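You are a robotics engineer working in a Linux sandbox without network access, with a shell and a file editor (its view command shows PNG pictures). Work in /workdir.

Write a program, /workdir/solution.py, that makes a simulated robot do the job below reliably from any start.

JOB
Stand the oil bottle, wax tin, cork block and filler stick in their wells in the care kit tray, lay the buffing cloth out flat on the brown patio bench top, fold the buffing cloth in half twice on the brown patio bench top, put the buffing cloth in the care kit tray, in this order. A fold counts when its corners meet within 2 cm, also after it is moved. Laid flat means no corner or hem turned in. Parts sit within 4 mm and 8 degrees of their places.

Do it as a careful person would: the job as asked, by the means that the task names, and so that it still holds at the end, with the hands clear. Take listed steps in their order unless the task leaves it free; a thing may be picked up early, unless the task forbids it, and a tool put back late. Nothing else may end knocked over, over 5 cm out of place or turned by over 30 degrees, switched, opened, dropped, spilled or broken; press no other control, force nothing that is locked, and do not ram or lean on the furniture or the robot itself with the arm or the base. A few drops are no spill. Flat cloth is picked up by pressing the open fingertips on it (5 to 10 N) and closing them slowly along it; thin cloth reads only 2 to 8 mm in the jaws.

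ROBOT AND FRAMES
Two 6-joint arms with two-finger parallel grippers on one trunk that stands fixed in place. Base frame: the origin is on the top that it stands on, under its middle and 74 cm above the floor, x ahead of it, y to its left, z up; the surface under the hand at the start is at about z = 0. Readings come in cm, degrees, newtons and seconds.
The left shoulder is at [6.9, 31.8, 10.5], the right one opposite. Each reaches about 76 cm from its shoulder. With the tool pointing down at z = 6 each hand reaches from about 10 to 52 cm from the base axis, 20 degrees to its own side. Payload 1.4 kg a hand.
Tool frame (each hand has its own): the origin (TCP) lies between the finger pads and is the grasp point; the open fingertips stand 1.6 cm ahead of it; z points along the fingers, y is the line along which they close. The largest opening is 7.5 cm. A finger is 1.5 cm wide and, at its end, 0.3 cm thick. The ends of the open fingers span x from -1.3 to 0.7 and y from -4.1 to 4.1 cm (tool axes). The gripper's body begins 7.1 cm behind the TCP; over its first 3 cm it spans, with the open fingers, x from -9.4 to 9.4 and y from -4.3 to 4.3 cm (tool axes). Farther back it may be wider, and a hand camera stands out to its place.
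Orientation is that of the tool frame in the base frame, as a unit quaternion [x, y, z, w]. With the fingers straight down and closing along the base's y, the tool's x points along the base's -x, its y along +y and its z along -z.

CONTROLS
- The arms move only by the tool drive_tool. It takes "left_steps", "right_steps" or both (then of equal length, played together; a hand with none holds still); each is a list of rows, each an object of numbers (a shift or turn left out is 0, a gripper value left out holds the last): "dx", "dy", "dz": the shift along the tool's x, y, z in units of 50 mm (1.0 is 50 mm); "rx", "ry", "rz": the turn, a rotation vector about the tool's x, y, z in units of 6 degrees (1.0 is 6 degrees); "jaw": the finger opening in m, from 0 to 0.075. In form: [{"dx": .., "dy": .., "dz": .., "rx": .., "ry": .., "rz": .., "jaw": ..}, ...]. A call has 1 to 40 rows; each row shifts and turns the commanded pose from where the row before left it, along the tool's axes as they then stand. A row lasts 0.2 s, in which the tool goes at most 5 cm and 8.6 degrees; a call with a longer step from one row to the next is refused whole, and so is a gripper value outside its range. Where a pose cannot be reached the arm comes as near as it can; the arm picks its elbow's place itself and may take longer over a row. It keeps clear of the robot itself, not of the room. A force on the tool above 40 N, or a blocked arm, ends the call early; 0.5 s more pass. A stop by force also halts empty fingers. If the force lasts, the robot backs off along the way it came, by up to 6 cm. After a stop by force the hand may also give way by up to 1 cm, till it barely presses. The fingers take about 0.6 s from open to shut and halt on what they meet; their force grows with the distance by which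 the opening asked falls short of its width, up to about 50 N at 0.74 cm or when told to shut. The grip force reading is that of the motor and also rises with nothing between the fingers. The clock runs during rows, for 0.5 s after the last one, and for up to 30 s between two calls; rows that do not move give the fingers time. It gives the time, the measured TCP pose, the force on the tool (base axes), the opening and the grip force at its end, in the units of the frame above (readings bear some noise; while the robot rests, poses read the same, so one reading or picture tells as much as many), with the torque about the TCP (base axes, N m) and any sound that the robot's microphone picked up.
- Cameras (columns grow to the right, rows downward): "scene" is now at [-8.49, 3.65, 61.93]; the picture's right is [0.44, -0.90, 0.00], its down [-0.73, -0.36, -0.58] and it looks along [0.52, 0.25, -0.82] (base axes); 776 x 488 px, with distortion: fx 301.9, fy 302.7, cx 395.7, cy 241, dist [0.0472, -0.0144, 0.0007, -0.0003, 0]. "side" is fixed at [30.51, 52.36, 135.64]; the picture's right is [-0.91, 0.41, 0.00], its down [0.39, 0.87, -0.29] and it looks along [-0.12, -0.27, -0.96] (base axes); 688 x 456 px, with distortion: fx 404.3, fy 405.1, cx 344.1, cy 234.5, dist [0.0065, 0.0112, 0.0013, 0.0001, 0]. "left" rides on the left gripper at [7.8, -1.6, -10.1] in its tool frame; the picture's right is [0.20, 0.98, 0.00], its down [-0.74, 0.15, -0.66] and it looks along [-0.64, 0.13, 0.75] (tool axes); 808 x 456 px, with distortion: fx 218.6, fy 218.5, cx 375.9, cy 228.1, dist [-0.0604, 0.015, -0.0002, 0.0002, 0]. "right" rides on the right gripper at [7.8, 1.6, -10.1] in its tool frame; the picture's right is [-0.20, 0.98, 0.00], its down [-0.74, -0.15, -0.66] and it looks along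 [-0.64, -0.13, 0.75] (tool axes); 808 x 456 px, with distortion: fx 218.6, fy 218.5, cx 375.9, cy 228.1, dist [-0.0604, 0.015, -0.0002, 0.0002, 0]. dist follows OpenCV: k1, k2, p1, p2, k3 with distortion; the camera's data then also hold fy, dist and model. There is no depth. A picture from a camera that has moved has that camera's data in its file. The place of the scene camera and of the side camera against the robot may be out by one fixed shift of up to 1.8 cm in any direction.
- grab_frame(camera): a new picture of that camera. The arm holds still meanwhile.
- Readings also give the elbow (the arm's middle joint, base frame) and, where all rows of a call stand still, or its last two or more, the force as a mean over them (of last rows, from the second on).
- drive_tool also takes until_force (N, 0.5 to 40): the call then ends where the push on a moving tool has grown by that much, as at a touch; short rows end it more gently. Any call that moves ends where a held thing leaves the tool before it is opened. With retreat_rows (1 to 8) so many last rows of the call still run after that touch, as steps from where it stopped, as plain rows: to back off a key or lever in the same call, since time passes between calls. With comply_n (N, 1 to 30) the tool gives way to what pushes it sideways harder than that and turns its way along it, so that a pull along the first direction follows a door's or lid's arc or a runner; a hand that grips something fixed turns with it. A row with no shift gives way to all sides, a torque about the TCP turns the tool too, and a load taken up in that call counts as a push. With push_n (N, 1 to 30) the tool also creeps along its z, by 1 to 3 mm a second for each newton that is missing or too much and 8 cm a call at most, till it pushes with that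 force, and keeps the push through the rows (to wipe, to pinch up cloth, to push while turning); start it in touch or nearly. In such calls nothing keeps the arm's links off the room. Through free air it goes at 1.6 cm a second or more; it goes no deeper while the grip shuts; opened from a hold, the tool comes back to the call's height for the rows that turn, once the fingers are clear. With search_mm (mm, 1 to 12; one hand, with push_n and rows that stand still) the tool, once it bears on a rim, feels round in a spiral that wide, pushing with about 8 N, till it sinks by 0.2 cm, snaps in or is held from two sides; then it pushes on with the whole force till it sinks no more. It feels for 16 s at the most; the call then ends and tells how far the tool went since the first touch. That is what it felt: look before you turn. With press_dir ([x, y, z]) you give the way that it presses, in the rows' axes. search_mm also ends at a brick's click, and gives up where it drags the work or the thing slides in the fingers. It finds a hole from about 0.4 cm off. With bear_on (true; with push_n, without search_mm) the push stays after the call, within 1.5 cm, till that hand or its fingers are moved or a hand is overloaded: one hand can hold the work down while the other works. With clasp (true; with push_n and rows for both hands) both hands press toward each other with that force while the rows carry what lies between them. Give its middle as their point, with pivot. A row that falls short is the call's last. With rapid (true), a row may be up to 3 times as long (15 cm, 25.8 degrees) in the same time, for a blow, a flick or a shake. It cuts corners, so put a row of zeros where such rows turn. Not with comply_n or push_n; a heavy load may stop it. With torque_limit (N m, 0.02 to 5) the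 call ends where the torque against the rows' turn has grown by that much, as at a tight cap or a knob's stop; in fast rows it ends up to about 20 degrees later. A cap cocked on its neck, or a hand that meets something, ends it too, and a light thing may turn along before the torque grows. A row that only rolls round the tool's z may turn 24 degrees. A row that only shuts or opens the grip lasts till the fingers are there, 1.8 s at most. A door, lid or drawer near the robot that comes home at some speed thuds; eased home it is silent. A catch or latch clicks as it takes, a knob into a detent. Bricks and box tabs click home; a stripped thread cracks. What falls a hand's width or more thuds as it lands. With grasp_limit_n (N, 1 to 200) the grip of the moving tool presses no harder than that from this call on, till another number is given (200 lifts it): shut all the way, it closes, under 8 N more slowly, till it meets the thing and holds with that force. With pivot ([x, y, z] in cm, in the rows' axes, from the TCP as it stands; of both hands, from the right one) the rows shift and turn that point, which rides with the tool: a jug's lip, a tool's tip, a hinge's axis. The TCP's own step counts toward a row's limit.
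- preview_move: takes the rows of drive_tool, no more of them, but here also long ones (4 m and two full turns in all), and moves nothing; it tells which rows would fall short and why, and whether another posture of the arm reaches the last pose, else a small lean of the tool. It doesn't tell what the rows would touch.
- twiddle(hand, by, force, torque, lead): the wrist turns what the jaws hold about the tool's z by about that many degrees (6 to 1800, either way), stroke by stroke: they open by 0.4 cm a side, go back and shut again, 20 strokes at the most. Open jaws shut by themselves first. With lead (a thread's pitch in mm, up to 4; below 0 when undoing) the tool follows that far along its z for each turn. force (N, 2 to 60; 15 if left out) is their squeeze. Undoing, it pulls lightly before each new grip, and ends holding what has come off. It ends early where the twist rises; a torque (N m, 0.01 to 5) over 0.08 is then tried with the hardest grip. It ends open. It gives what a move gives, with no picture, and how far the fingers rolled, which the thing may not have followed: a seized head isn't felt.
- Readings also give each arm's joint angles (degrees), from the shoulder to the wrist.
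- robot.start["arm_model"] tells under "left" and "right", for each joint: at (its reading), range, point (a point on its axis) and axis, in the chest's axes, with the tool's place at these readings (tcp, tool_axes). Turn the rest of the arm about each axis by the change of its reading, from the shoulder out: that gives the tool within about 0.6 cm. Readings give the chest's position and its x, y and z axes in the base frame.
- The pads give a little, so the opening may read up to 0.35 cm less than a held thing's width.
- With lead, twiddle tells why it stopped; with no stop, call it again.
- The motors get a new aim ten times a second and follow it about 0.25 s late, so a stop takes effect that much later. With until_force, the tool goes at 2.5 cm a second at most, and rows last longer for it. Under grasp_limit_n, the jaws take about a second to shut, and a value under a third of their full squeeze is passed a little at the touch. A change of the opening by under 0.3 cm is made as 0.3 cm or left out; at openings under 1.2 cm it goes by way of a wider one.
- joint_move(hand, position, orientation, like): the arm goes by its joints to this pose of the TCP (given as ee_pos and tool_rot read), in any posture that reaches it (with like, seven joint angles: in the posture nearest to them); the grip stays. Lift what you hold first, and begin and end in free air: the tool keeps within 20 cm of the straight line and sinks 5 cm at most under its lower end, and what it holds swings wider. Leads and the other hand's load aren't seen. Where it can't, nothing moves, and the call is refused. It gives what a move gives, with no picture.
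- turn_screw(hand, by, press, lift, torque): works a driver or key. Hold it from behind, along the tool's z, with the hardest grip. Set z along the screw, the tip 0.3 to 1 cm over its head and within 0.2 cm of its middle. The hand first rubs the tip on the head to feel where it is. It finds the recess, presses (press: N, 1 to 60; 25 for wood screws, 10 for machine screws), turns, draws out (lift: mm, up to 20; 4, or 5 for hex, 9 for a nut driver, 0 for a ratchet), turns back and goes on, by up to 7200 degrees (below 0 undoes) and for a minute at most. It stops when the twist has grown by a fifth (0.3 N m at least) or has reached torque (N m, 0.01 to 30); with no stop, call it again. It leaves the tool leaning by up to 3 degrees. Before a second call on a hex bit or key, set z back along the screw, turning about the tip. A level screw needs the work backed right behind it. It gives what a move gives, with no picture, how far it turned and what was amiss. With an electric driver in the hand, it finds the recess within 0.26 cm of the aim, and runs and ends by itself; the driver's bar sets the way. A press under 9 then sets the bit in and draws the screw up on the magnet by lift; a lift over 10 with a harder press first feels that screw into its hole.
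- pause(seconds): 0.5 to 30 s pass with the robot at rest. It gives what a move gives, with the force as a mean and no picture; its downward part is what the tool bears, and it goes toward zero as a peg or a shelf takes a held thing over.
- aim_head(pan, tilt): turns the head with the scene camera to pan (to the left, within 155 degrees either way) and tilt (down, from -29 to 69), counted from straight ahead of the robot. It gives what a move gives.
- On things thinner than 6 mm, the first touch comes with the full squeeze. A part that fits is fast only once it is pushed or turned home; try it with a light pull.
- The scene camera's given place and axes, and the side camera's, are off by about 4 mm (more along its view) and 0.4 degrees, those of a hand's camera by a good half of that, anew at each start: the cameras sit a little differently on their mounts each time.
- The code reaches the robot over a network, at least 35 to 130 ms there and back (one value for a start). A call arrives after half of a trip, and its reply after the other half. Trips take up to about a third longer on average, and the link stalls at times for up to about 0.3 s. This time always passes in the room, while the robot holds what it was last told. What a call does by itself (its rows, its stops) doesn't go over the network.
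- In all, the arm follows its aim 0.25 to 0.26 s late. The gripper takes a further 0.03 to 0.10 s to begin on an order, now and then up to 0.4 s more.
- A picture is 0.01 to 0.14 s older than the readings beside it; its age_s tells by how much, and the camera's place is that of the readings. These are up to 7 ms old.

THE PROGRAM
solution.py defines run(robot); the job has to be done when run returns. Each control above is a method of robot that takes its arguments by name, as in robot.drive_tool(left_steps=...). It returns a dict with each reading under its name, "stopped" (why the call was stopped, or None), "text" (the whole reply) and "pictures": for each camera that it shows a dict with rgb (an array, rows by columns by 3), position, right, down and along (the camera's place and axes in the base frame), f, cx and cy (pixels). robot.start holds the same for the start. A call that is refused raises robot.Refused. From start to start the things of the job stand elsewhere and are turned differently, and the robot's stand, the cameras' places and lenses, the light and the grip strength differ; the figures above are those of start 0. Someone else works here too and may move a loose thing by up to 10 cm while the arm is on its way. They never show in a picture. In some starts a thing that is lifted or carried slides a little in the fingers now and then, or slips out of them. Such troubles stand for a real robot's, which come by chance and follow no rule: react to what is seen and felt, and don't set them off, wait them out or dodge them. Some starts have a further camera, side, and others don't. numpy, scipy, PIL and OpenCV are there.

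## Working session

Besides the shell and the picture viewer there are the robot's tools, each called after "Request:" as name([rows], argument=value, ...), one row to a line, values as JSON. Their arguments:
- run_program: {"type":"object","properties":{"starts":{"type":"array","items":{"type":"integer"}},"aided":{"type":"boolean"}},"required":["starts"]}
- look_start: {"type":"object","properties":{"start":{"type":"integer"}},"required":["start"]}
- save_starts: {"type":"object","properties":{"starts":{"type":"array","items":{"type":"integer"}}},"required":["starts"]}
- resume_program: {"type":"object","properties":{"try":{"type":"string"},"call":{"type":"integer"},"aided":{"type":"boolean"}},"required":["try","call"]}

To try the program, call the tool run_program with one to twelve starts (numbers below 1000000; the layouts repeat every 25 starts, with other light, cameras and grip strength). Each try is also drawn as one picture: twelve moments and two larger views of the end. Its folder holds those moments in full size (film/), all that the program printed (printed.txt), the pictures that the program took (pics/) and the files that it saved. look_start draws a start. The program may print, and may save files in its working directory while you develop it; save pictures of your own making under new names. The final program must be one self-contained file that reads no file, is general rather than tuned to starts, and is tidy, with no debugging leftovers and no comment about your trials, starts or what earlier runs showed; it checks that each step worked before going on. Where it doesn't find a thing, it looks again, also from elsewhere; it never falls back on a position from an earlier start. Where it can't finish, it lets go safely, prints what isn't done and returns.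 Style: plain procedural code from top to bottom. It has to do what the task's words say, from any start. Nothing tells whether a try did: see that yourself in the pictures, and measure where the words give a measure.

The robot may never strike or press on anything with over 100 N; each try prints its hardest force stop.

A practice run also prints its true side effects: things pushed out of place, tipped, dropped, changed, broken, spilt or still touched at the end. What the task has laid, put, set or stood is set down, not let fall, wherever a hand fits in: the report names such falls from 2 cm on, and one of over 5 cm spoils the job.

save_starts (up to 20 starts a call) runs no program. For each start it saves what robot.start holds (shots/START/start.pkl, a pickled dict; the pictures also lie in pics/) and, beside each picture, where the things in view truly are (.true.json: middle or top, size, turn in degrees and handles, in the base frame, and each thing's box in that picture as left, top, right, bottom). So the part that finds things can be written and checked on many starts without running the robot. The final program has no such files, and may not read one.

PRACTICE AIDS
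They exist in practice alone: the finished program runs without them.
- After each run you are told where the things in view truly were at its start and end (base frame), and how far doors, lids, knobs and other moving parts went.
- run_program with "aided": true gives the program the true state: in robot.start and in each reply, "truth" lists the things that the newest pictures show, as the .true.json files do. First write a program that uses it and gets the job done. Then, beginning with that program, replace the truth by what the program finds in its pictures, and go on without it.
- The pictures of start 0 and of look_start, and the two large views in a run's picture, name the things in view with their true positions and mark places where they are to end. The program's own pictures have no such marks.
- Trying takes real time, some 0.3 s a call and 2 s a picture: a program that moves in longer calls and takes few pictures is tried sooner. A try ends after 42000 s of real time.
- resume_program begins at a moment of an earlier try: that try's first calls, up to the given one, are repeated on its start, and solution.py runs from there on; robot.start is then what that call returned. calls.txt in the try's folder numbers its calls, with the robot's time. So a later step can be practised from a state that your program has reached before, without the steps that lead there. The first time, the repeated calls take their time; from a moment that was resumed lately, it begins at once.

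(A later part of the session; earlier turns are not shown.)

```bash
cd /workdir; cat dev/x_f2.py; cat dev/dbg.py
```

```text
import sys; sys.path.insert(0,'/workdir/dev')
from dbg import *
def slide(job,src,dst,pts,force,st=0.):
    n=int(max(norm(dst[0]-src[0])+abs(dst[1]-src[1])*.22,3)/1.5)+1
    def at(h,s):
        c=src[0]+s*(dst[0]-src[0]); y=src[1]+s*(dst[1]-src[1]); return c+rot_z(y)[:2,:2]@(np.array(pts[h])*(1+st*s**.7))
    D=dst[1]-src[1]; opts={}
    def pose(h,s,yaw,pitch,z=.1): p=at(h,s); return nearest_pose(job,h,at_height(p,z),rot(-pitch*rot_z(bearing(h,p))[:,1])@attitude(yaw+s*D))
    for h in pts:
        opts[h]=[]
        for off,pitch in itertools.product((-60,-30,0,30,60),(0,20)):
            yaw=bearing(h,at(h,.5))-D/2+off; P=[pose(h,s,yaw,pitch) for s in (0,.5,1)]
            err=max(abs(wrap(yaw_of(p)-yaw-s*D)) for p,s in zip(P,(0,.5,1))); opts[h].append((min(3,clearance(job,h,P,1).min())-err/8-pitch/60,yaw,pitch,[must_reach(job,h,p) for p in P]))
    sc,l,r=max(((l[0]+r[0]+min(4,*[arm_gap(job,dict(zip(HANDS,q))) for q in zip(l[3],r[3])]),l,r) for l in opts['left'] for r in opts['right']),key=lambda x:x[0]); log('  choice',round(sc,1),np.round(l[:3],1),np.round(r[:3],1))
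    ch=dict(zip(HANDS,(l[1:3],r[1:3]))); spots={h:pose(h,0,*ch[h]) for h in pts}
    travel(job,{h:pose(h,0,*ch[h],3) for h in pts},dict.fromkeys(spots,0))
    press(job,spots,dict.fromkeys(spots,force))
    follow(job,{h:[must_reach(job,h,pose(h,s,*ch[h])) for s in eased(n)] for h in pts},forces={h:[force]*len(eased(n)) for h in pts})
    carry(job,{h:[tip_of(tool(job,h))+6*UP] for h in pts},step=2)
def fast_pinch(job,spots,forces,limit=200):
    press(job,spots,forces)
    try: set_jaws(job,{h:[0,0,0] for h in spots},grasp_limit_n=limit)
    except Trouble: set_jaws(job,{h:[0,0,0] for h in spots},grasp_limit_n=200)
    log('  fast w',[width(job,h) for h in spots])
def strip_frame(shape):
    Q=shape.quad.corners; k=min(range(4),key=lambda k:abs(wrap(heading(Q[k]-Q[k-1])-90))*0+ (norm(Q[k]-Q[k-1])<26)*1000+(Q[k]+Q[k-1])@(1,-1))
    C,O=(Q[k]+Q[k-1])/2,(Q[k-2]+Q[k-3])/2; return C,O
def turn(job,shape,V):
    C,O=strip_frame(shape)
    slide(job,((C+O)/2,heading(O-C)),(np.array(V.to),V.turn),dict(left=(-3,12),right=(-3,-12)),5,V.taut)
def fold2(job,shape,V):
    C,O=strip_frame(shape); out=unit(O-C); yaw=heading(out)
    P={'left':C+V.ci*out,'right':O-V.oi*out}; T=dict(zip(HANDS,V.tilt))
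    spots={h:tip_pose(at_height(P[h],0),attitude(yaw,T[h])) for h in HANDS}
    travel(job,{h:above(spots[h],4) for h in HANDS},dict.fromkeys(HANDS,4.4)); note(job,job.robot.pause(seconds=.5))
    spots={h:(p[0]-core.aiming_error(job,h,shape),p[1]) for h,p in spots.items()}
    for h,f in zip(HANDS,V.force):
        job.ease=max(4,f*V.ease); come_to(job,{h:above(spots[h],1.6)}); (fast_pinch if h in V.fast else pinch)(job,{h:spots[h]},{h:f})
        if h=='left': come_to(job,{h:above(spots[h],V.pre)}); job.hook('pre')
    job.hook('shut')
    apart=norm(P['left']-P['right'])+V.st; th=V.th; way=V.way*direction(th+90); E=np.array(V.end); L0=tip_of(spots['left'])[:2]
    def place(L,t,z,lean): 
        return {h:nearest_pose(job,h,at_height(L+s*apart*direction(t),z),rot(-lean*at_height(direction(t+180),0))@attitude(t,T[h]),job.q[h]) for h,s in zip(HANDS,(0,1))}
    def go(stops,step=2.5):
        ps=[place(*s) for s in stops]; follow(job,joint_paths(job,{h:[p[h] for p in ps] for h in HANDS},step))
    S=E-way
    go([(L0,yaw,4,0),(L0,yaw,7,0)],2); job.hook('tent')
    if 'tent' in V.hooks: log('  tent',[round(norm(c-tip_of(tool(job,'right'))),1) for c in corners(job)])
    go([(L0+s*(S-L0),yaw+a*(th-yaw),z,-V.lean*a) for s,a,z in ((0,.2,11),(.1,.5,15),(.3,.8,V.H),(.7,1,V.H),(1,1,V.H))],2)
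    note(job,job.robot.pause(seconds=1)); job.hook('hang')
    go([(E-s*way,th,z,-V.lean) for s,z in V.path]); job.hook('laid')
    let_go(job,HANDS)
DEF=dict(hooks=('hang','laid'),to=(37,-21),turn=-68,taut=.12,fast=('right',),force=(8,13),ease=.35,pre=3.5,tilt=(30,-12),lean=20,ci=1.4,oi=2.0,st=0.5,th=-85,way=-21,end=(28,-11),H=19,path=((0.92,16.3),(0.58,14),(0.29,10.5),(0,5.5)))
@guarded
def run(robot,box):
    V=SimpleNamespace(**{**DEF,**vars(variant())}); job,shape=half108(robot,box,'089_start108')
    job.hook=lambda n:n in V.hooks and (pairs(job,n,P=((0,1),(0,2),(0,3))),look(job,'right','r'+n))
    fold2(job,shape,V); shape,t=state(job,'f2'); pairs(job,'end',P=((0,1),(0,2),(0,3))); keep(job,'quarter')
"""dev helpers: truth, logging"""
import os,pickle,time,core
from core import *
np.set_printoptions(precision=2,suppress=True,linewidth=200)
def start_no(): return int(os.getcwd().split('start')[-1])
LOGF=None
def log(*a):
    global LOGF
    if LOGF is None: LOGF=open('log.txt','w')
    print(*a,file=LOGF,flush=True)
class Spy:
    """wraps robot: remembers truth, keeps pictures"""
    def __init__(s,robot): s.r=robot; s.start=robot.start; s.Refused=robot.Refused; s.truth={t['name']:t for t in robot.start.get('truth') or []}; s.n=0; s.pics=[]; s.calls=0; s.t0=time.time(); s.cmd={h:read_pose(robot.start,h) for h in HANDS}; s.moves=[]
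    def __getattr__(s,name):
        f=getattr(s.r,name)
        def g(**kw):
            r=f(**kw); s.calls+=1
            if name=='drive_tool':
                for h in HANDS:
                    if h+'_steps' not in kw: continue
                    Q=[]
                    for w in kw[h+'_steps']:
                        s.cmd[h]=compose(s.cmd[h],(5*np.array([w.get(k,0) for k in('dx','dy','dz')]),rot(6*np.array([w.get(k,0) for k in('rx','ry','rz')])))); Q.append(inverse(h,s.cmd[h]))
                    if r['stopped']: s.cmd[h]=read_pose(r,h)
                    s.moves.append((h,Q,inverse(h,read_pose(r,h)),r['stopped'],s.calls))
            if name=='grab_frame':
                s.n+=1; s.truth.update({t['name']:t for t in r.get('truth') or []}); s.seen=[t['name'] for t in r.get('truth') or []]
            elif r.get('stopped'): log('STOPPED',name,r['stopped'][:170])
            elif name=='drive_tool' and 'out of reach' in r['text']: log('SHORT',[l for l in r['text'].splitlines() if 'out of reach' in l],[np.round(r[h+'_ee_pos']).tolist() for h in HANDS],[np.round(r[h+'_joint angles']).tolist() for h in HANDS])
            return r
        return g
_look=core.look
def look(job,camera,tag=''):
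    v=_look(job,camera); v.cam=camera; v.tag=tag; v.truth=dict(job.robot.truth); v.reading={k:x for k,x in job.reading.items() if k not in('pictures','text','truth','arm_model')}; v.arms={h:job.q[h].copy() for h in HANDS}
    w=SimpleNamespace(**vars(v)); os.makedirs('v',exist_ok=True); w.file=f'v/{len(job.robot.pics):03d}.png'; cv2.imwrite(w.file,v.rgb,[cv2.IMWRITE_PNG_COMPRESSION,1]); w.rgb=None; w.hidden=np.packbits(v.hidden); w.call=job.robot.calls
    job.robot.pics.append(w); return v
core.look=look
def dump(job):
    job.trace=job.hook=None
    pickle.dump((SimpleNamespace(**{k:v for k,v in vars(job).items() if k!='robot'}),job.robot.pics),open('views.pkl','wb'))
def load(run,keep=None):
    job,V=pickle.load(open(f'/workdir/runs/{run}/views.pkl','rb')); V=[v for v in V if not keep or keep(v)]; job.trace=print
    for v in V:
        v.rgb=cv2.imread(f'/workdir/runs/{run}/{v.file}') if hasattr(v,'file') else cv2.imdecode(v.png,1); v.hidden=np.unpackbits(v.hidden)[:v.rgb[:,:,0].size].reshape(v.rgb.shape[:2])>0
    return job,V
def keep(job,name): pickle.dump(SimpleNamespace(**{k:v for k,v in vars(job).items() if k not in('robot','reading','trace','hook')}),open(f'job_{name}.pkl','wb')); log('KEEP',name,'calls',job.robot.calls,'t',job.reading['time'])
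def restore(robot,run,name):
    job=pickle.load(open(f'/workdir/runs/{run}/job_{name}.pkl','rb')); job.robot=robot; job.trace=log; job.failed_spots=[]; job.hook=lambda name:cloth(job,'h '+name); note(job,robot.start); job.load=getattr(job,'load',dict.fromkeys(HANDS,np.zeros((0,3)))); return job
def miss(job,hand,pose):
    p,R=tool(job,hand); return p-pose[0],rotvec(R@pose[1].T)
def cloth(job,tag,cam='scene'):
    look(job,cam,tag); return truth_log(job,tag)
def truth_log(job,tag):
    t=job.robot.truth['buffing cloth']; C=np.array(t['own_corners'])
    log('CLOTH',tag,'' if 'buffing cloth' in job.robot.seen else 'STALE',C.tolist(),t['lies_open'],'t',job.reading['time'],'calls',job.robot.calls)
    return C
def tag(job,name): job.robot.pics[-1].tag=name
def spread(C): return round(max(norm(a[:2]-b[:2]) for a in C for b in C),1)
def wrap_fn(name,after=None,before=None):
    f=getattr(core,name)
    def g(*a,**k):
        if before: before(*a,**k)
        r=f(*a,**k)
        if after: after(r,*a,**k)
        return r
    setattr(core,name,g); globals()[name]=g
def _take(job,shape,spots,**k):
    [v for v in job.robot.pics if v.cam=='scene'][-1].spots=spots
wrap_fn('take',before=_take)
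def _pinched(r,job,spots,*a,**k):
    for h,p in spots.items(): log('  pinch',h,tip_of(p)[:2].round(1),'yaw',round(heading(p[1][:,1])-90),'tilt',round(math.degrees(math.acos(-p[1][2,2]))),'off',(tip_of(tool(job,h))-tip_of(p)).round(1),'w',width(job,h))
wrap_fn('pinch',_pinched)
def _pressed(r,job,spots,force,*a,**k):
    log('  press',force,*[((tip_of(tool(job,h))-tip_of(p)).round(1),job.reading[h+'_force']) for h,p in spots.items()])
wrap_fn('press',_pressed)
def true_parts(job,seated=True):
    for part in PARTS:
        job.places[part.name]=compose(job.tray,(at_height(part.seat,.6),np.eye(3)))

def parts_from_truth(job):
    for part in PARTS:
        for n,t in job.robot.truth.items():
            if n.endswith(part.name): job.places[part.name]=(at_height(t['centre'],t['foot_top_z'][0]),rot_z(t['yaw']+90))
def state(job,name):
    shape=see_cloth(job); t=job.robot.truth['buffing cloth']['lies_open']; tag(job,f'{name} {t} {shape.cover:.2f}'); C=truth_log(job,name)
    if shape.cover>.7 or name[0]!='s':
        q=four_sides(shape); log('  quad',q.corners.round(1).tolist(),'sides',q.sides.round(1),'gaps',q.gaps.round(1)); shape.quad=q
    if name[0]!='s':
        D=np.linalg.norm(C[:,None]-C,axis=-1); log('  pairs',np.sort(D[np.triu_indices(4,1)]).round(1))
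    return shape,t
def guarded(f):
    def run(robot):
        import traceback
        box=[]
        try: f(Spy(robot),box)
        except Exception as e: log('FAILED',traceback.format_exc()[-900:])
        finally:
            if box: dump(box[0])
    return run
def end_job(robot,run):
    job=pickle.load(open(f'/workdir/runs/{run}/views.pkl','rb'))[0]; job.robot=robot; job.trace=log; note(job,robot.start); return job
def corners(job): return np.array(job.robot.truth['buffing cloth']['own_corners'])
def closeup(job,hand,point,tag,yaw=None,z=7):
    yaw=bearing(hand,point) if yaw is None else yaw
    p=at_height(np.array(point[:2])-3*direction(yaw),z)
    travel(job,{hand:nearest_pose(job,hand,p,attitude(yaw,10),job.q[hand])},{hand:7.5}); note(job,job.robot.pause(seconds=.5)); look(job,hand,tag); return truth_log(job,tag)
def dist(job,tag,cam='scene'):
    C=cloth(job,tag,cam); log('  d01 d12 d23 d30 d02 d13',[float(round(norm(C[i]-C[j]),1)) for i,j in ((0,1),(1,2),(2,3),(3,0),(0,2),(1,3))]); return C
def take_at(job,pts,yaws=None):
    spots={h:pinch_pose(job,h,np.array(p[:2]),(yaws or {}).get(h,0)) for h,p in pts.items()}
    travel(job,{h:above(p,4) for h,p in spots.items()},dict.fromkeys(spots,4)); pinch(job,spots); return spots
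def rapid(job,hands,offsets):
    rows={}
    for h in hands:
        base=job.command[h]; poses=[base]+[(base[0]+np.array(o[:3],float),rot(np.array(o[3:6] if len(o)>3 else (0,0,0),float))@base[1]) for o in offsets]
        rows[h]=[row_between(a,b) for a,b in zip(poses,poses[1:])]; job.command[h]=poses[-1]
    drive(job,rows,rapid=True)
def jshake(job,hands,dqs):
    rows={}
    for h in hands:
        q=inverse(h,job.command[h]); poses=[job.command[h]]+[forward(h,q+np.array(d,float)) for d in dqs]
        rows[h]=[row_between(a,b) for a,b in zip(poses,poses[1:])]; job.command[h]=poses[-1]
    t=job.reading['time']; drive(job,rows,rapid=True); log('  shake took',round(job.reading['time']-t,1),len(dqs),[l for l in job.reading['text'].split('\n') if 'reach' in l or 'stop' in l])
def variant():
    import fcntl
    with open('/workdir/dev/queue.txt','r+') as f:
        fcntl.flock(f,fcntl.LOCK_EX); L=f.read().splitlines(); f.seek(0); f.truncate(); f.write('\n'.join(L[1:]))
    log('VARIANT',L[0]); return SimpleNamespace(**eval('dict(%s)'%L[0]))
def flat108(robot,box):
    job=restore(robot,'042_start108','parts'); box.append(job)
    travel(job,{h:above(rest_pose(job,h),1) for h in HANDS})
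    return job,state(job,'s5')[0]
def pairs(job,tag,cam='scene',P=((0,1),(3,2))):
    look(job,cam,tag); C=corners(job); log('PAIRS',tag,*[(C[j]-C[i]).round(1) for i,j in P],'z',C[:,2],'tips',*[tip_of(tool(job,h)).round(1) for h in HANDS],'w',[width(job,h) for h in HANDS],'' if 'buffing cloth' in job.robot.seen else 'STALE'); return C
def move_tips(job,routes,axes,step=2.5): carry(job,routes,axes,step)
def half108(robot,box,run='052_start108'):
    job=end_job(robot,run); box.append(job); job.hook=lambda n:None
    job.command={h:read_pose(robot.start,h) for h in HANDS}
    for k in range(2): travel(job,{h:above(rest_pose(job,h),1-k) for h in HANDS})
    return job,state(job,'f1')[0]
```

```bash
cd /workdir/dev/src; cat 00_head.py 10_geometry.py 20_hand.py
```

```text
"""Stock the care kit tray: stand four parts in their wells, then flatten, fold and stow the cloth.

Lengths are in cm and angles in degrees, in the robot's base frame unless said otherwise.
"""
import itertools
import math
from types import SimpleNamespace

import cv2
import numpy as np
from scipy.optimize import least_squares
from scipy.spatial.transform import Rotation

HANDS = ("left", "right")
UP = np.array([0.0, 0.0, 1.0])
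DOWN = np.diag([-1.0, 1.0, -1.0])

# The arms: pan, shoulder, elbow, wrist pitch, wrist side and roll.
ARM_BASE = {"left": np.array([6.0, 30.0, 10.5]), "right": np.array([6.0, -30.0, 10.5])}
SHOULDER_OUT, UPPER_ARM, WRIST_LINK = 2.0, 26.4, 7.4
FOREARM = np.array([24.5, 0.0, 6.0])
TOOL_OFFSET = np.array([4.4, 0.0, 16.63])
FINGERTIP = np.array([0.1, 0.0, 1.6])
JOINT_LOW = np.array([-148.0, -88.0, -68.0, -178.0, -88.0, -118.0])
JOINT_HIGH = np.array([148.0, 118.0, 57.0, -2.0, 88.0, 118.0])
FRICTION_LAG = np.array([0.37, 1.12, 0.86, 0.78, 0.7, 0.74])
STIFFNESS = np.array([80.0, 80.0, 80.0, 10.0, 10.0, 10.0])
# How far out an arm may be: its joints' zeros, its base's place, and its camera's place and aim.
ERROR_SPREAD = np.array([1.5, 1.5, 2.0, 2.5, 2.5, 4.0] + [2.0] * 3 + [0.15] * 3 + [0.3] * 3)
# Tool poses from which a hand's camera sees the tray: offset from the tray, pitch, side tilt and roll.
CALIBRATION_VIEWS = {
    "left": (((0, 4, 20), 22, 0, 0), ((12, -4, 19), 27, 0, 0), ((8, 8, 19), 22, 0, -40),
             ((-2, -12, 20), 25, 0, 50), ((-6, 0, 18), 15, 20, 0)),
    "right": (((0, -14, 22), 35, 0, 0), ((-10, -14, 20), 22, 0, 0), ((-12, -8, 22), 30, 0, -40),
              ((6, -20, 20), 27, 0, 50), ((6, -24, 24), 35, 30, 40)),
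}

# The tray, in its own frame: the origin is under its middle, x points to the rack with the wells.
TRAY_HALF, TRAY_HEIGHT, TRAY_FLOOR, RACK_TOP = (16.5, 12.8), 3.6, 0.6, 2.3
BAY_CENTRE, BAY_HALF = np.array([-3.93, 0.0]), (11.94, 12.17)
RACK_CENTRE, RACK_HALF = np.array([12.2, 0.0]), (3.67, 12.17)
TRAY_WALLS = (((-16.19, 0), (0.31, 12.8)), ((8.27, 0), (0.26, 12.8)), ((16.19, 0), (0.31, 12.8)),
              ((0, -12.49), (16.5, 0.31)), ((0, 12.49), (16.5, 0.31)))

# Colours against the bench's, as logarithms (brightness when lit from above, red over green, green over blue),
# and how loosely they hold: steel mirrors what is round it.
AMBER, BROWN, BLACK = (-0.1, 0.2, 0.3, 1), (-0.1, 0.02, 0.13, 1), (-0.35, -0.25, -0.25, 1)
STEEL, YELLOW, CORK = (0.15, -0.22, -0.12, 2.2), (0.31, -0.07, 0.7, 1), (0.25, -0.03, 0.11, 1)
GREY, GREEN, ORANGE = (0.5, -0.19, -0.17, 1), (0.1, -0.3, -0.16, 1), (0.24, 0.02, 0.16, 1)
SHADE = np.array([-0.75, 0.07, 0.06])
# The parts in the order of the job. A size is a radius or two half sides; grip is how far above the foot
# the fingers end; sure is the score from which a sighting counts.
# A profile runs from the foot to the top's middle: share of the size, height, colour from there on.
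PARTS = (
    SimpleNamespace(name="oil bottle", size=(1.95,), height=10.4, grip=4.0, sure=0.95, well=(2.08,), seat=np.array([12.28, -8.85]),
                    profile=((1, 0, BROWN), (1, 7.25, AMBER), (0.59, 8.55, BLACK), (0.59, 10.4, BLACK), (0, 10.4, None))),
    SimpleNamespace(name="wax tin", size=(2.7,), height=3.8, grip=2.05, sure=1.0, well=(2.83,), seat=np.array([12.28, -2.23]),
                    profile=((1, 0, STEEL), (1, 3.8, None), (0.91, 3.8, YELLOW), (0, 3.8, None))),
    SimpleNamespace(name="cork block", size=(2.8, 1.8), height=3.8, grip=2.05, sure=1.25, well=(2.95, 1.95), seat=np.array([12.28, 5.02]),
                    profile=((1, 0, CORK), (1, 3.8, CORK), (0, 3.8, None))),
    SimpleNamespace(name="filler stick", size=(0.9,), height=6.8, grip=4.3, sure=1.05, well=(1.03,), seat=np.array([12.28, 9.84]),
                    profile=((1, 0, GREY), (1, 2.0, GREEN), (1, 4.35, ORANGE), (1, 6.8, ORANGE), (0, 6.8, None))),
)
GRIP_FORCE, GRIP_SLACK, RELEASE_SLACK = 40.0, 2.4, 1.0
CLOTH_SIDE, PINCH_OPENING = 35.0, 4.0
# --------------------------------------------------------------------------- geometry


def rot(vector):
    """Rotation matrix of a rotation vector in degrees."""
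    return cv2.Rodrigues(np.radians(np.asarray(vector, float)))[0]


def rotvec(matrix):
    """Rotation vector, in degrees, of a rotation matrix."""
    return np.degrees(cv2.Rodrigues(np.ascontiguousarray(matrix, float))[0].ravel())


def rot_x(angle):
    c, s = math.cos(math.radians(angle)), math.sin(math.radians(angle))
    return np.array([[1, 0, 0], [0, c, -s], [0, s, c]])


def rot_y(angle):
    c, s = math.cos(math.radians(angle)), math.sin(math.radians(angle))
    return np.array([[c, 0, s], [0, 1, 0], [-s, 0, c]])


def rot_z(angle):
    c, s = math.cos(math.radians(angle)), math.sin(math.radians(angle))
    return np.array([[c, -s, 0], [s, c, 0], [0, 0, 1]])


def attitude(yaw, pitch=0.0):
    """Tool axes with level jaws, the fingers tipped from straight down towards the heading yaw."""
    return rot_z(yaw) @ rot_y(-pitch) @ DOWN


def norm(vector):
    return float(np.linalg.norm(vector))


def unit(vector):
    return np.asarray(vector, float) / max(norm(vector), 1e-9)


def heading(vector):
    return math.degrees(math.atan2(vector[1], vector[0]))


def direction(angle):
    return np.array([math.cos(math.radians(angle)), math.sin(math.radians(angle))])


def wrap(angle, period=360.0):
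    return (angle + period / 2) % period - period / 2


def at_height(point, z):
    return np.array([point[0], point[1], z], float)


def compose(a, b):
    """Poses are pairs of position and axes; this is pose b, given in frame a, in a's parent frame."""
    return a[0] + a[1] @ b[0], a[1] @ b[1]


def invert(pose):
    return -pose[1].T @ pose[0], pose[1].T


def nudge(pose, change):
    """The pose shifted by change[:3] and turned by change[3:], both in the parent's axes."""
    return pose[0] + change[:3], rot(change[3:6]) @ pose[1]


def blend(a, b, share):
    return a[0] + (b[0] - a[0]) * share, a[1] @ rot(rotvec(a[1].T @ b[1]) * share)


def place_points(pose, points):
    return np.asarray(points) @ pose[1].T + pose[0]


def grid_points(xs, ys, cell, z=0.0):
    """A level grid of points; x grows with the rows and y with the columns."""
    x, y = np.mgrid[xs[0]:xs[1] + cell / 2:cell, ys[0]:ys[1] + cell / 2:cell]
    return np.stack([x, y, np.full(x.shape, float(z))], -1)


# --------------------------------------------------------------------------- arm model


def tip_pose(point, axes):
    """The tool's pose with the fingertips at a point."""
    return np.asarray(point, float) - axes @ FINGERTIP, axes


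def tip_of(pose):
    return pose[0] + pose[1] @ FINGERTIP


def chain(hand, q):
    """Elbow, wrist and tool pose for the joint angles (all zero: upper arm upright, tool down)."""
    axes = rot_z(q[0])
    point = ARM_BASE[hand] + axes[:, 0] * SHOULDER_OUT
    axes = axes @ rot_y(q[1])
    elbow = point + axes[:, 2] * UPPER_ARM
    axes = axes @ rot_y(q[2])
    wrist = elbow + axes @ FOREARM
    axes = axes @ rot_y(q[3])
    point = wrist - axes[:, 2] * WRIST_LINK
    axes = axes @ rot_x(q[4]) @ rot_z(q[5]) @ DOWN
    return elbow, wrist, (point + axes @ TOOL_OFFSET, axes)


def forward(hand, q):
    return chain(hand, q)[2]


def inverse(hand, pose):
    """Joint angles for a tool pose, or None beyond the arm's length."""
    point = pose[0] - pose[1] @ TOOL_OFFSET - ARM_BASE[hand]
    pan = heading(point)
    m = rot_z(-pan) @ pose[1] @ DOWN
    pitch = math.atan2(m[0, 2], m[2, 2])
    out = math.hypot(point[0], point[1]) - SHOULDER_OUT + WRIST_LINK * math.sin(pitch)
    up = point[2] + WRIST_LINK * math.cos(pitch)
    fore = math.hypot(FOREARM[0], FOREARM[2])
    cosine = (out ** 2 + up ** 2 - UPPER_ARM ** 2 - fore ** 2) / (2 * UPPER_ARM * fore)
    if abs(cosine) > 1:
        return None
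    bend = math.acos(cosine)
    shoulder = math.atan2(out, up) - math.atan2(fore * math.sin(bend), UPPER_ARM + fore * cosine)
    elbow = bend - math.atan2(FOREARM[0], FOREARM[2])
    side, roll = -math.asin(max(-1.0, min(1.0, m[1, 2]))), math.atan2(m[1, 0], m[1, 1])
    return np.r_[pan, np.degrees([shoulder, elbow, pitch - shoulder - elbow, side, roll])]


def true_pose(job, hand, q, errors=None):
    """Where the tool really is at these joint readings, by the calibration."""
    errors = job.errors[hand] if errors is None else errors
    position, axes = forward(hand, q + errors[:6])
    return position + errors[6:9], axes


def camera_pose(job, hand, q, errors=None):
    errors = job.errors[hand] if errors is None else errors
    return compose(true_pose(job, hand, q, errors), nudge(job.mount[hand], errors[9:15]))


def joint_low(height):
    """The joints' lower limits for a tool at this height; high up, the arm mustn't be quite stretched."""
    return JOINT_LOW + (0, 0, np.clip((height - 14) / 2.5, 0, 12), 0, 0, 0)


def joints_for(job, hand, pose, margin=2.5):
    """The joint readings at which the tool really has this pose, or None if it can't get there."""
    q = inverse(hand, (pose[0] - job.errors[hand][6:9], pose[1]))
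    if q is None:
        return None
    q = q - job.errors[hand][:6]
    return q if np.all(q > joint_low(pose[0][2]) + margin) and np.all(q < JOINT_HIGH - margin) else None


# --------------------------------------------------------------------------- cameras


def given_pose(picture):
    u, _, v = np.linalg.svd(np.array([picture["right"], picture["down"], picture["along"]]).T)
    return np.array(picture["position"], float), u @ v


def make_view(picture):
    """A picture with its lens and its camera's pose."""
    return SimpleNamespace(
        rgb=np.ascontiguousarray(picture["rgb"]), pose=given_pose(picture), given=given_pose(picture),
        focal=np.array([picture["f"], picture.get("fy", picture["f"])]),
        centre=np.array([picture["cx"], picture["cy"]]),
        dist=np.array(picture.get("dist", np.zeros(5)), float), hidden=np.zeros(picture["rgb"].shape[:2], bool))


def project(view, points, pose=None):
    """Pixel positions of points; those behind the camera land far outside the picture."""
    position, axes = pose or view.pose
    local = (np.asarray(points, float) - position) @ axes
    depth = np.maximum(local[..., 2], 1e-3)
    x, y = local[..., 0] / depth, local[..., 1] / depth
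    k1, k2, p1, p2, k3 = view.dist
    r2 = np.minimum(x * x + y * y, 4 if k2 < 0 else 9)
    gain = 1 + r2 * (k1 + r2 * (k2 + r2 * k3))
    u = x * gain + 2 * p1 * x * y + p2 * (r2 + 2 * x * x)
    v = y * gain + 2 * p2 * x * y + p1 * (r2 + 2 * y * y)
    return np.stack([u, v], -1) * view.focal + view.centre


def rays(view, pixels):
    pixels = np.asarray(pixels, float)
    matrix = np.array([[view.focal[0], 0, view.centre[0]], [0, view.focal[1], view.centre[1]], [0, 0, 1]])
    flat = cv2.undistortPointsIter(pixels.reshape(-1, 1, 2), matrix, view.dist, None, None, (3, 30, 1e-5))
    return np.concatenate([flat.reshape(pixels.shape), np.ones(pixels.shape[:-1] + (1,))], -1) @ view.pose[1].T


def on_plane(view, pixels, z):
    """The points at height z that the pixels show."""
    ray = rays(view, pixels)
    return view.pose[0] + ray * ((z - view.pose[0][2]) / np.minimum(ray[..., 2], -1e-3))[..., None]


def sample(image, pixels, outside=0.0):
    """Interpolated values of a float image at an array of pixel positions."""
    pixels = np.asarray(pixels, np.float32)
    count = pixels.size // 2
    flat = np.zeros((count // 1024 + 1, 1024, 2), np.float32)
    flat.reshape(-1, 2)[:count] = np.clip(pixels.reshape(-1, 2), -1e4, 1e4)
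    values = cv2.remap(image, flat, None, cv2.INTER_LINEAR, borderValue=(outside,) * 3)
    return values.reshape(-1, *image.shape[2:])[:count].reshape(pixels.shape[:-1] + image.shape[2:])


def visible(view, pixels):
    """Which pixels lie in the picture and aren't behind the robot's own hand."""
    return sample(view.hidden.astype(np.float32), pixels, 1.0) < 0.01


def smooth(view, sigma):
    return cv2.GaussianBlur(view.rgb.astype(np.float32), (0, 0), sigma)


def find_edges(view, image, points, tangents, normals, signs, reach):
    """Search across each model edge for the step in the image that it should make.

    The image rises along the normal where the sign is 1 and falls where it is -1; with several
    channels, the strongest step of any kind counts. Gives the indices of the edges that were found,
    their pixels and the unit normals in the picture.
    """
    pixels = project(view, points)
    along = project(view, points + 0.02 * tangents) - pixels
    across = np.c_[-along[:, 1], along[:, 0]] / (np.linalg.norm(along, axis=1)[:, None] + 1e-12)
    across *= np.sign(((project(view, points + 0.02 * normals) - pixels) * across).sum(1))[:, None]
    usable = np.flatnonzero((signs != 0) & visible(view, pixels + 3 * across) & visible(view, pixels - 3 * across))
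    offsets = np.arange(-reach - 0.5, reach + 0.51, 0.25)
    profile = sample(image, pixels[usable, None] + offsets[:, None] * across[usable, None])
    slope = profile[:, 4:] - profile[:, :-4]
    slope = np.linalg.norm(slope, axis=2) if slope.ndim == 3 else slope * signs[usable, None]
    offsets = offsets[2:-2]
    best = np.argmax(slope * np.exp(-0.5 * (offsets / reach) ** 2), axis=1)
    inner, row = np.clip(best, 1, len(offsets) - 2), np.arange(len(usable))
    before, peak, after = slope[row, inner - 1], slope[row, inner], slope[row, inner + 1]
    shift = offsets[inner] + 0.25 * np.clip((before - after) / (2 * (before - 2 * peak + after) - 1e-6), -1, 1)
    good = (best == inner) & (peak > 2)
    found = usable[good]
    return found, pixels[found] + shift[good, None] * across[found], across[found]
# --------------------------------------------------------------------------- the hand's shape


def box_corners(xs, ys, zs):
    return np.array([(x, y, z) for x in xs for y in ys for z in zs], float)


def finger_corners(side, opening):
    """The corners of a finger in the tool's frame: four at its tip, then four at its root."""
    inner = side * opening / 2
    return np.r_[box_corners((-1.2, 0.6), (inner, inner + side * 0.35), (1.6,)),
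                 box_corners((-6.2, 1.8), (inner, inner + side * 2.1), (-6.6,))]


def hide_hand(view, mount, opening):
    """Mark the pixels that show the camera's own gripper."""
    body = box_corners((-9.4, 1.2), (-6.0, 6.0), (-7.1, -9.0))
    mask = np.zeros(view.hidden.shape, np.uint8)
    for corners in (finger_corners(1, opening), finger_corners(-1, opening), body):
        cv2.fillConvexPoly(mask, cv2.convexHull(project(view, corners, mount).astype(np.int32)), 1)
    view.hidden = cv2.dilate(mask, np.ones((17, 17))) > 0
    view.hidden[int(project(view, body, mount)[:, 1].min()) + 40:] = True


def hand_points(job, hand, opening):
    """Points all over the fingers, what they hold, the gripper's body and its camera, in the tool's frame."""
    points = [job.load[hand], box_corners(np.linspace(-9.4, 1.2, 7), np.linspace(-4.8, 4.8, 7), (-7.1, -10.0, -13.0)),
              box_corners((-8.0, -4.4, -0.8), (-3.5, 0.0, 3.5), (-16.0, -19.0)),
              job.mount[hand][0] + box_corners(*[(-1.7, 0.0, 1.7)] * 3)]
    for side in (-1, 1):
        tip, root = finger_corners(side, opening).reshape(2, 4, 3)
        for share in np.linspace(0, 1, 8):
            level = tip + (root - tip) * share
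            points += [level, (level[:2] + level[2:]) / 2]
    return np.concatenate(points)


def distance_to(thing, points):
    """How far points are from a thing: a cylinder or a box, with its pose at the middle of its foot."""
    local = (points - thing.pose[0]) @ thing.pose[1]
    if len(thing.size) == 1:
        beyond = np.stack([np.linalg.norm(local[..., :2], axis=-1) - thing.size[0],
                           np.abs(local[..., 2] - thing.height / 2) - thing.height / 2], -1)
    else:
        beyond = np.abs(local) - (*thing.size, thing.height)
    return np.linalg.norm(np.maximum(beyond, 0), axis=-1) + np.minimum(beyond.max(-1), 0)


def obstacles(job):
    """The camera's pole, the arms' feet, the tray's walls and the parts as far as they are known, these with a berth."""
    things = [SimpleNamespace(pose=(at_height(centre, 0), np.eye(3)), size=(radius,), height=height) for centre, radius, height in (
        ((0, 0), 2.5, 70.0), ((0, 0), 5.0, 14.0), (ARM_BASE["left"], 5.4, 17.0), (ARM_BASE["right"], 5.4, 17.0))]
    things += [SimpleNamespace(pose=compose(job.tray, (at_height(centre, 0), np.eye(3))), size=half, height=TRAY_HEIGHT)
               for centre, half in TRAY_WALLS if job.tray]
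    return things + [SimpleNamespace(pose=job.places[part.name], size=np.add(part.size, 0.4), height=part.height + 0.5)
                     for part in PARTS if part.name in job.places]


def wrist_motor(q, pose):
    """The middle of the motor that stands out from the wrist."""
    return place_points(pose, -TOOL_OFFSET) + rot_z(q[0]) @ rot_y(sum(q[1:4])) @ (5.6, 0, -0.9)


def clearance(job, hand, poses, opening):
    """The least distance between the hand and the things around, for each of these poses."""
    points = hand_points(job, hand, opening)
    may_touch = (points[:, 2] > -3) & (np.arange(len(points)) >= len(job.load[hand]))
    points = np.array([place_points(pose, points) for pose in poses])
    joints = [inverse(hand, pose) for pose in poses]
    motors = np.array([pose[0] + 30 * UP if q is None else wrist_motor(q, pose) for q, pose in zip(joints, poses)])
    return np.min([points[:, ~may_touch, 2].min(1)] + [np.minimum(distance_to(thing, points).min(1), distance_to(thing, motors) - 3.4)
                                                       for thing in obstacles(job)], axis=0)


def arm_gap(job, q):
    """The room between the two arms at these joint angles, each taken as a string of balls."""
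    radii, clouds = np.r_[[5.0] * 7, [4.5] * 6, 3.7, 4.2, 4.2, 4.0, 3.7, 2.6, 2.2], []
    for hand in HANDS:
        elbow, wrist, pose = chain(hand, q[hand])
        gripper = [(-4.4, 0, -16.6), (-4.4, 0, -12.1), (-4.4, 0, -8.1), (-2, 0, -4.1), (0, 0, 0), job.mount[hand][0]]
        clouds.append(np.r_[np.linspace(ARM_BASE[hand] + SHOULDER_OUT * rot_z(q[hand][0])[:, 0], elbow, 7),
                            np.linspace(elbow, wrist, 7)[1:], [wrist_motor(q[hand], pose)], place_points(pose, gripper)])
    return (np.linalg.norm(clouds[0][:, None] - clouds[1], axis=-1) - radii[:, None] - radii).min()
```

```bash
cd /workdir/dev/src; cat 40_motion.py 50_looking.py
```

```text
# --------------------------------------------------------------------------- moving


class Trouble(Exception):
    """A step didn't go as planned; its text says how."""


def read_pose(reading, hand):
    return np.array(reading[hand + "_ee_pos"], float), Rotation.from_quat(reading[hand + "_tool_rot"]).as_matrix()


def note(job, reading):
    """Keep the readings of a reply."""
    job.reading = reading
    for hand, side in zip(HANDS, (-1, 1)):
        j = reading[hand + "_joint angles"]
        job.q[hand] = np.array([side * j[0], j[1], j[3] - 90, j[4] - 90, -side * (j[5] - 90), -side * j[6]])


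def tool(job, hand):
    return true_pose(job, hand, job.q[hand])


def width(job, hand):
    return job.reading[hand + "_width"]


def reachable(job, hand, pose):
    return joints_for(job, hand, pose) is not None


def row_between(a, b):
    shift, turn = a[1].T @ (b[0] - a[0]) / 5, rotvec(a[1].T @ b[1]) / 6
    return dict(zip(("dx", "dy", "dz", "rx", "ry", "rz"), np.r_[shift, turn].tolist()))


def steps_between(a, b, step, turn):
    return max(norm(b[0] - a[0]) / step, norm(rotvec(a[1].T @ b[1])) / turn)


def drive(job, rows, **options):
    """Play rows; a call that is stopped or falls short leaves the arms commanded to where they are."""
    note(job, job.robot.drive_tool(**{hand + "_steps": steps for hand, steps in rows.items()}, **options))
    problem = job.reading["stopped"] or next((line for line in job.reading["text"].splitlines() if "out of reach" in line), None)
    if problem:
        job.command.update({hand: read_pose(job.reading, hand) for hand in (HANDS if job.reading["stopped"] else rows)})
        raise Trouble(problem)


def send(job, commands, jaws=None, **options):
    """Play equally long lists of commanded poses, splitting the steps that are too long for a row.

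    jaws gives a hand's opening, or a list of openings for its steps.
    """
    rows = {hand: [] for hand in commands}
    openings = {hand: np.atleast_1d(opening) for hand, opening in (jaws or {}).items()}
    for k, poses in enumerate(zip(*commands.values())):
        pieces = 1 + int(max(steps_between(job.command[hand], pose, 4.8, 8.3) for hand, pose in zip(commands, poses)))
        for hand, pose in zip(commands, poses):
            between = [blend(job.command[hand], pose, piece / pieces) for piece in range(pieces + 1)]
            rows[hand] += [row_between(a, b) for a, b in zip(between, between[1:])]
            job.command[hand] = pose
            if k < len(openings.get(hand, ())):
                rows[hand][-pieces]["jaw"] = min(float(openings[hand][k]), 7.5) / 100
    for first in range(0, len(next(iter(rows.values()))), 40):
        drive(job, {hand: rows[hand][first:first + 40] for hand in rows}, **options)


def give(hand, q, force):
    """How far the soft joints give way when the fingertips bear down with a force."""
    tips = [tip_of(forward(hand, q + 0.1 * step))[2] for step in np.r_[np.zeros((1, 6)), np.eye(6)]]
    return np.degrees(force * np.degrees((np.array(tips[1:]) - tips[0]) / 0.1) / 100 / STIFFNESS)


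def keeps_apart(job, paths):
    """Whether the arms stay clear of each other along these paths, or at least come no nearer than they are."""
    least = min(1.2, arm_gap(job, job.q) - 0.3)
    return all(arm_gap(job, {**job.q, **dict(zip(paths, step))}) > least for step in zip(*paths.values()))


def follow(job, paths, jaws=None, forces=None, **options):
    """Take the joints through equally long paths, each command leading by the joint's friction.

    forces tells for each hand and step how hard the fingertips are to bear down.
    """
    if not keeps_apart(job, paths):
        raise Trouble("the arms would meet")
    commands = {}
    for hand, path in paths.items():
        previous, commanded = job.q[hand], inverse(hand, job.command[hand])
        lead = 0 if commanded is None else np.clip(commanded - previous, -FRICTION_LAG, FRICTION_LAG)
        commands[hand] = []
        for k, q in enumerate(path):
            aim = q - give(hand, q, forces[hand][k]) if forces else q
            moves = np.abs(aim - previous) > 0.04
            lead, previous = np.where(moves, np.sign(aim - previous) * FRICTION_LAG, lead), np.where(moves, aim, previous)
            commands[hand].append(forward(hand, aim + lead))
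    send(job, commands, jaws, **options)


def learn_drift(job, hand, q, share=0.25):
    """After a free move to these joint angles, correct what the arm is believed to be commanded to."""
    wanted, reached = forward(hand, q), forward(hand, job.q[hand])
    miss = np.r_[reached[0] - wanted[0], rotvec(reached[1] @ wanted[1].T)]
    job.command[hand] = nudge(job.command[hand], miss * max(share, 0.8 * (norm(miss[:3]) > 0.6)))
    return norm(miss[:3])


def eased(length):
    """Shares of a way of so many full steps, with shorter steps at both ends."""
    speeds = np.r_[0.35, 0.7, np.ones(max(0, math.ceil(length - 1.8))), 0.6, 0.3] if length > 1 else np.ones(2)
    return np.cumsum(speeds) / speeds.sum()


def must_reach(job, hand, pose):
    q = joints_for(job, hand, pose, -8)
    if q is None:
        raise Trouble(f"the {hand} hand can't reach {pose[0].round(1)}")
    return np.clip(q, JOINT_LOW, JOINT_HIGH)


def glide(job, routes, step=2.5, jaws=None):
    """Move the hands in straight lines through their routes' poses, in step with each other."""
    routes = {hand: [tool(job, hand), *route] for hand, route in routes.items()}
    legs = np.max([[steps_between(a, b, step, 6) + 1e-6 for a, b in zip(route, route[1:])] for route in routes.values()], axis=0)
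    marks = np.interp(eased(legs.sum()) * legs.sum(), np.r_[0, np.cumsum(legs)], np.arange(len(legs) + 1))
    places = [(min(int(mark), len(legs) - 1), mark) for mark in marks]
    follow(job, {hand: [must_reach(job, hand, blend(route[leg], route[leg + 1], mark - leg)) for leg, mark in places]
                 for hand, route in routes.items()}, jaws)


def joint_paths(job, routes, step=3.5):
    """Paths that turn each joint evenly from one pose of a route to the next, in step with each other."""
    stops = {hand: np.array([job.q[hand], *(must_reach(job, hand, pose) for pose in route)]) for hand, route in routes.items()}
    legs = 1e-6
    for hand, qs in stops.items():
        poses = [[forward(hand, q) for q in np.linspace(a, b, 5)] for a, b in zip(qs, qs[1:])]
        legs = np.maximum(legs, [4 * max(steps_between(a, b, step, 7) for a, b in zip(leg, leg[1:])) for leg in poses])
    marks = eased(legs.sum()) * legs.sum()
    return {hand: np.array([np.interp(marks, np.r_[0, np.cumsum(legs)], joint) for joint in qs.T]).T
            for hand, qs in stops.items()}


def raised(job, hand, pose, height):
    """The pose lifted straight up till the fingertips are at least at that height."""
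    tip = tip_of(pose)
    return pose if tip[2] >= height else nearest_pose(job, hand, at_height(tip, height), pose[1], joints_for(job, hand, pose))


def spare_room(job, hand, path, opening):
    """By how much a path clears everything beyond the berth that is wanted; that is less near its two ends."""
    poses = [true_pose(job, hand, q) for q in (job.q[hand], *path)]
    tips, room = np.array([tip_of(pose) for pose in poses]), clearance(job, hand, poses, opening)
    spare = []
    for values, wanted in ((room, 2.5), (tips[:, 2], 6.0)):
        allowed = [values[end] - 0.3 + 0.4 * np.linalg.norm(tips[:, :2] - tips[end, :2], axis=1) for end in (0, -1)]
        spare.append((values - np.minimum(wanted, np.min(allowed, axis=0))).min())
    return min(spare)


def travel(job, goals, jaws=None):
    """Take the hands to their goals through free air, going as high as it takes to clear everything."""
    options = []
    for height in (0, 8, 10.5, 13, 16, 20, 25, 30):
        paths = joint_paths(job, {hand: [raised(job, hand, pose, height * share) for pose, share in (
            (tool(job, hand), 0.5), (tool(job, hand), 1), (goal, 1), (goal, 0.5), (goal, 0))] for hand, goal in goals.items()})
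        options.append((min(spare_room(job, hand, path, max(width(job, hand), (jaws or {}).get(hand, 0)))
                            for hand, path in paths.items()), paths))
        if options[-1][0] >= 0:
            break
    spare, paths = max(options, key=lambda option: option[0])
    if spare < -1.2:
        raise Trouble("there is no free way for the hand")
    if len(goals) == 2 and not keeps_apart(job, paths):
        for hand in HANDS if keeps_apart(job, {"left": paths["left"]}) else HANDS[::-1]:
            travel(job, {hand: goals[hand]}, jaws and {hand: jaws[hand]})
        return
    follow(job, paths, jaws)
    if max(learn_drift(job, hand, path[-1]) for hand, path in paths.items()) > 3.5:
        raise Trouble("a hand didn't get to its place")


def carry(job, routes, axes=None, step=2.5):
    """Move the fingertips in straight lines through points, the tools keeping as near as they can to these axes."""
    poses = {hand: [] for hand in routes}
    for hand, route in routes.items():
        start, q = tool(job, hand), job.q[hand]
        points = np.array([tip_of(start), *route], float)
        for along in np.arange(1, 3 * len(route) + 1) / 3:
            tip = np.array([np.interp(along, np.arange(len(points)), values) for values in points.T])
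            wanted = blend(start, (start[0], axes[hand]), min(1.0, along / min(2, len(route))))[1] if axes else start[1]
            poses[hand].append(nearest_pose(job, hand, tip, wanted, q))
            q = must_reach(job, hand, poses[hand][-1])
    follow(job, joint_paths(job, poses, step))


def come_to(job, goals, step=1.5):
    """Go straight to poses nearby, let the arms settle and learn how far they fall short."""
    glide(job, {hand: [pose] for hand, pose in goals.items()}, step)
    note(job, job.robot.pause(seconds=0.5))
    for hand, pose in goals.items():
        learn_drift(job, hand, must_reach(job, hand, pose), 0.5)


def set_jaws(job, openings, **options):
    """Open or shut the fingers of still hands through these lists of openings."""
    drive(job, {hand: [{"jaw": min(opening, 7.5) / 100} for opening in steps] for hand, steps in openings.items()}, **options)


def bearing(hand, point):
    return heading(point[:2] - ARM_BASE[hand][:2])


def within_reach(job, hand, pose, margin=4.0):
    """The pose, with the tool tipped outward by as little as it takes for the arm to get there."""
    axis = -rot_z(bearing(hand, pose[0]))[:, 1]
    for tip in np.arange(0, 100, 1.5):
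        tipped = pose[0], rot(axis * tip) @ pose[1]
        if joints_for(job, hand, tipped, margin) is not None:
            return tipped
    raise Trouble(f"the {hand} hand can't reach {pose[0].round(1)}")


def nearest_pose(job, hand, tip, axes, q=None):
    """The pose with the fingertips at a point whose axes come as near to these as the arm allows."""
    if joints_for(job, hand, tip_pose(tip, axes), 7) is not None:
        return tip_pose(tip, axes)
    low, high = joint_low(tip[2] + 1.6) + 7, JOINT_HIGH - 7
    q = np.array([bearing(hand, tip), 20, -10, -60, 0, 0]) if q is None else np.clip(q, low + 0.1, high - 0.1)

    def misfit(q):
        pose = true_pose(job, hand, q)
        out = (pose[0] - pose[1] @ TOOL_OFFSET - ARM_BASE[hand])[:2] @ direction(q[0])
        return np.r_[(tip_of(pose) - tip) * 60, rotvec(pose[1] @ axes.T), 30 * max(0, 5 - out)]

    pose = true_pose(job, hand, least_squares(misfit, q, bounds=(low, high), max_nfev=40, ftol=1e-4).x)
    if norm(tip_of(pose) - tip) > 0.5:
        raise Trouble(f"the {hand} hand can't reach {np.round(tip, 1)}")
    return pose


def easy_pose(job, hand, point, roll=0.0, pitch=0.0):
    """The tool at a point, tipped outward by that pitch or as much more as it takes to get there."""
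    point = np.asarray(point, float)
    return within_reach(job, hand, (point, rot_z(bearing(hand, point)) @ rot_y(-pitch) @ rot_z(roll) @ DOWN))


def rest_pose(job, hand, angle=None):
    """Raised and turned outward, clear of the work and of the scene camera's view of it."""
    angle = (55 if hand == "left" else -70) if angle is None else angle
    return easy_pose(job, hand, at_height(ARM_BASE[hand][:2] + 30 * direction(angle), 24), pitch=30)


def park(job, hands=HANDS):
    away = {hand: rest_pose(job, hand) for hand in hands if norm(rest_pose(job, hand)[0] - tool(job, hand)[0]) > 3}
    if away:
        travel(job, away)
# --------------------------------------------------------------------------- looking and calibrating


def look(job, camera):
    """A new picture, with its camera's pose corrected by the calibration."""
    view = make_view(job.robot.grab_frame(camera=camera)["pictures"][camera])
    if camera in HANDS:
        q = inverse(camera, compose(view.given, invert(job.mount[camera])))
        view.q = job.q[camera] = job.q[camera] if q is None else q
        view.pose = camera_pose(job, camera, view.q)
        hide_hand(view, job.mount[camera], width(job, camera))
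    else:
        view.pose = view.given[0] + job.scene_error[:3], view.given[1] @ rot(job.scene_error[3:])
    return view


def look_towards(job, point):
    """A picture of the scene camera with the head turned to a point."""
    offset = at_height(point, 0) - job.head
    aim = np.array([heading(offset), min(65.0, math.degrees(math.atan2(-offset[2], norm(offset[:2]))))])
    if norm(aim - job.reading["head pan, tilt"]) > 4:
        note(job, job.robot.aim_head(pan=float(aim[0]), tilt=float(aim[1])))
    return look(job, "scene")


def calibrate_scene(job, view):
    """Correct the scene camera's pose by a view of it that has been fitted to the tray."""
    job.scene_error = np.r_[view.pose[0] - view.given[0], rotvec(view.given[1].T @ view.pose[1])]


def calibrate_arm(job, hand, match=None):
    """Fit the arm's errors to all its camera's sightings of the tray, this match being the newest."""
    if match:
        keep = slice(None, None, 1 + len(match.points) // 70)
        lens = SimpleNamespace(focal=match.view.focal, centre=match.view.centre, dist=match.view.dist)
        job.sightings[hand].append((lens, match.view.q, place_points(job.tray, match.points[keep]),
                                    match.pixels[keep], match.across[keep]))
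    home = np.array([0.0, 26.0, -16.0, -10.0, 0.0, 0.0])

    def misfit(errors):
        drift = true_pose(job, hand, home, errors)[0] - forward(hand, home)[0]
        return np.concatenate([errors / ERROR_SPREAD, drift / job.drift_spread] + [
            ((project(lens, points, camera_pose(job, hand, q, errors)) - pixels) * across).sum(1) / 1.2
            for lens, q, points, pixels, across in job.sightings[hand]])

    job.errors[hand] = least_squares(misfit, job.errors[hand], loss="soft_l1", f_scale=2, max_nfev=12).x
    return true_pose(job, hand, home)[0] - forward(hand, home)[0]


def sight_tray(job, hand):
    """Take a picture with a hand's camera and, if it shows the tray well, learn from it."""
    view = look(job, hand)
    expected = view.pose
    if not job.sightings[hand]:
        aim_at_rack(view, job.tray, 45, range(-9, 10, 3))
    match = fit_to_tray(view, job.tray)
    if match and len(match.points) > 150:
        calibrate_arm(job, hand, match)
    else:
        view.pose, match = expected, None
    return view, match


def calibrate(job):
    """Find the tray, and learn from views of it how far the arms' and cameras' readings are out."""
    for point in ((38, 8), (35, -25), (30, 40), (38, 8)):
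        view = look_towards(job, point)
        job.tray = spot_tray(view)
        if job.tray:
            break
    else:
        raise Trouble("the tray isn't in sight")
    for hand in HANDS:
        for offset, pitch, side, roll in CALIBRATION_VIEWS[hand]:
            point = job.tray[0] + offset
            pose = point, rot_z(bearing(hand, point)) @ rot_y(-pitch) @ rot_x(side) @ rot_z(roll) @ DOWN
            if reachable(job, hand, pose):
                travel(job, {hand: pose})
                note(job, job.robot.pause(seconds=0.5))
                sight_tray(job, hand)
        park(job, [hand])
        if len(job.sightings[hand]) < 3:
            raise Trouble(f"the {hand} hand's camera doesn't find the tray")
        if hand == "left":
            shift = at_height(calibrate_arm(job, hand), 0)
            job.tray, job.drift_spread = (job.tray[0] - shift, job.tray[1]), 0.25
            job.sightings[hand] = [(lens, q, points - shift, *rest) for lens, q, points, *rest in job.sightings[hand]]
            job.errors[hand][6:9] -= shift
            view.pose = view.pose[0] - shift, view.pose[1]
            fit_to_tray(view, job.tray, (0.4, 0.5), (4, 3, 2))
            calibrate_scene(job, view)


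def begin(robot):
    """The job's state, as the start gives it."""
    start = robot.start
    job = SimpleNamespace(
        robot=robot, q={}, command={hand: read_pose(start, hand) for hand in HANDS}, tray=None, places={}, failed_spots=[],
        head=np.array(start["pictures"]["scene"]["position"], float), scene_error=np.zeros(6), drift_spread=3.0,
        errors={hand: np.zeros(15) for hand in HANDS}, sightings={hand: [] for hand in HANDS},
        load=dict.fromkeys(HANDS, np.zeros((0, 3))),
        mount={hand: compose(invert(read_pose(start, hand)), given_pose(start["pictures"][hand])) for hand in HANDS})
    note(job, start)
    return job


def rise_clear(job):
    """Take both hands straight up, then to their rests."""
    routes = {}
    for hand in HANDS:
        position, axes = tool(job, hand)
        routes[hand] = [within_reach(job, hand, (position + rise * UP, axes)) for rise in (2, 5, 8, 12)]
    glide(job, routes)
    follow(job, joint_paths(job, {hand: [rest_pose(job, hand)] for hand in HANDS}))
```

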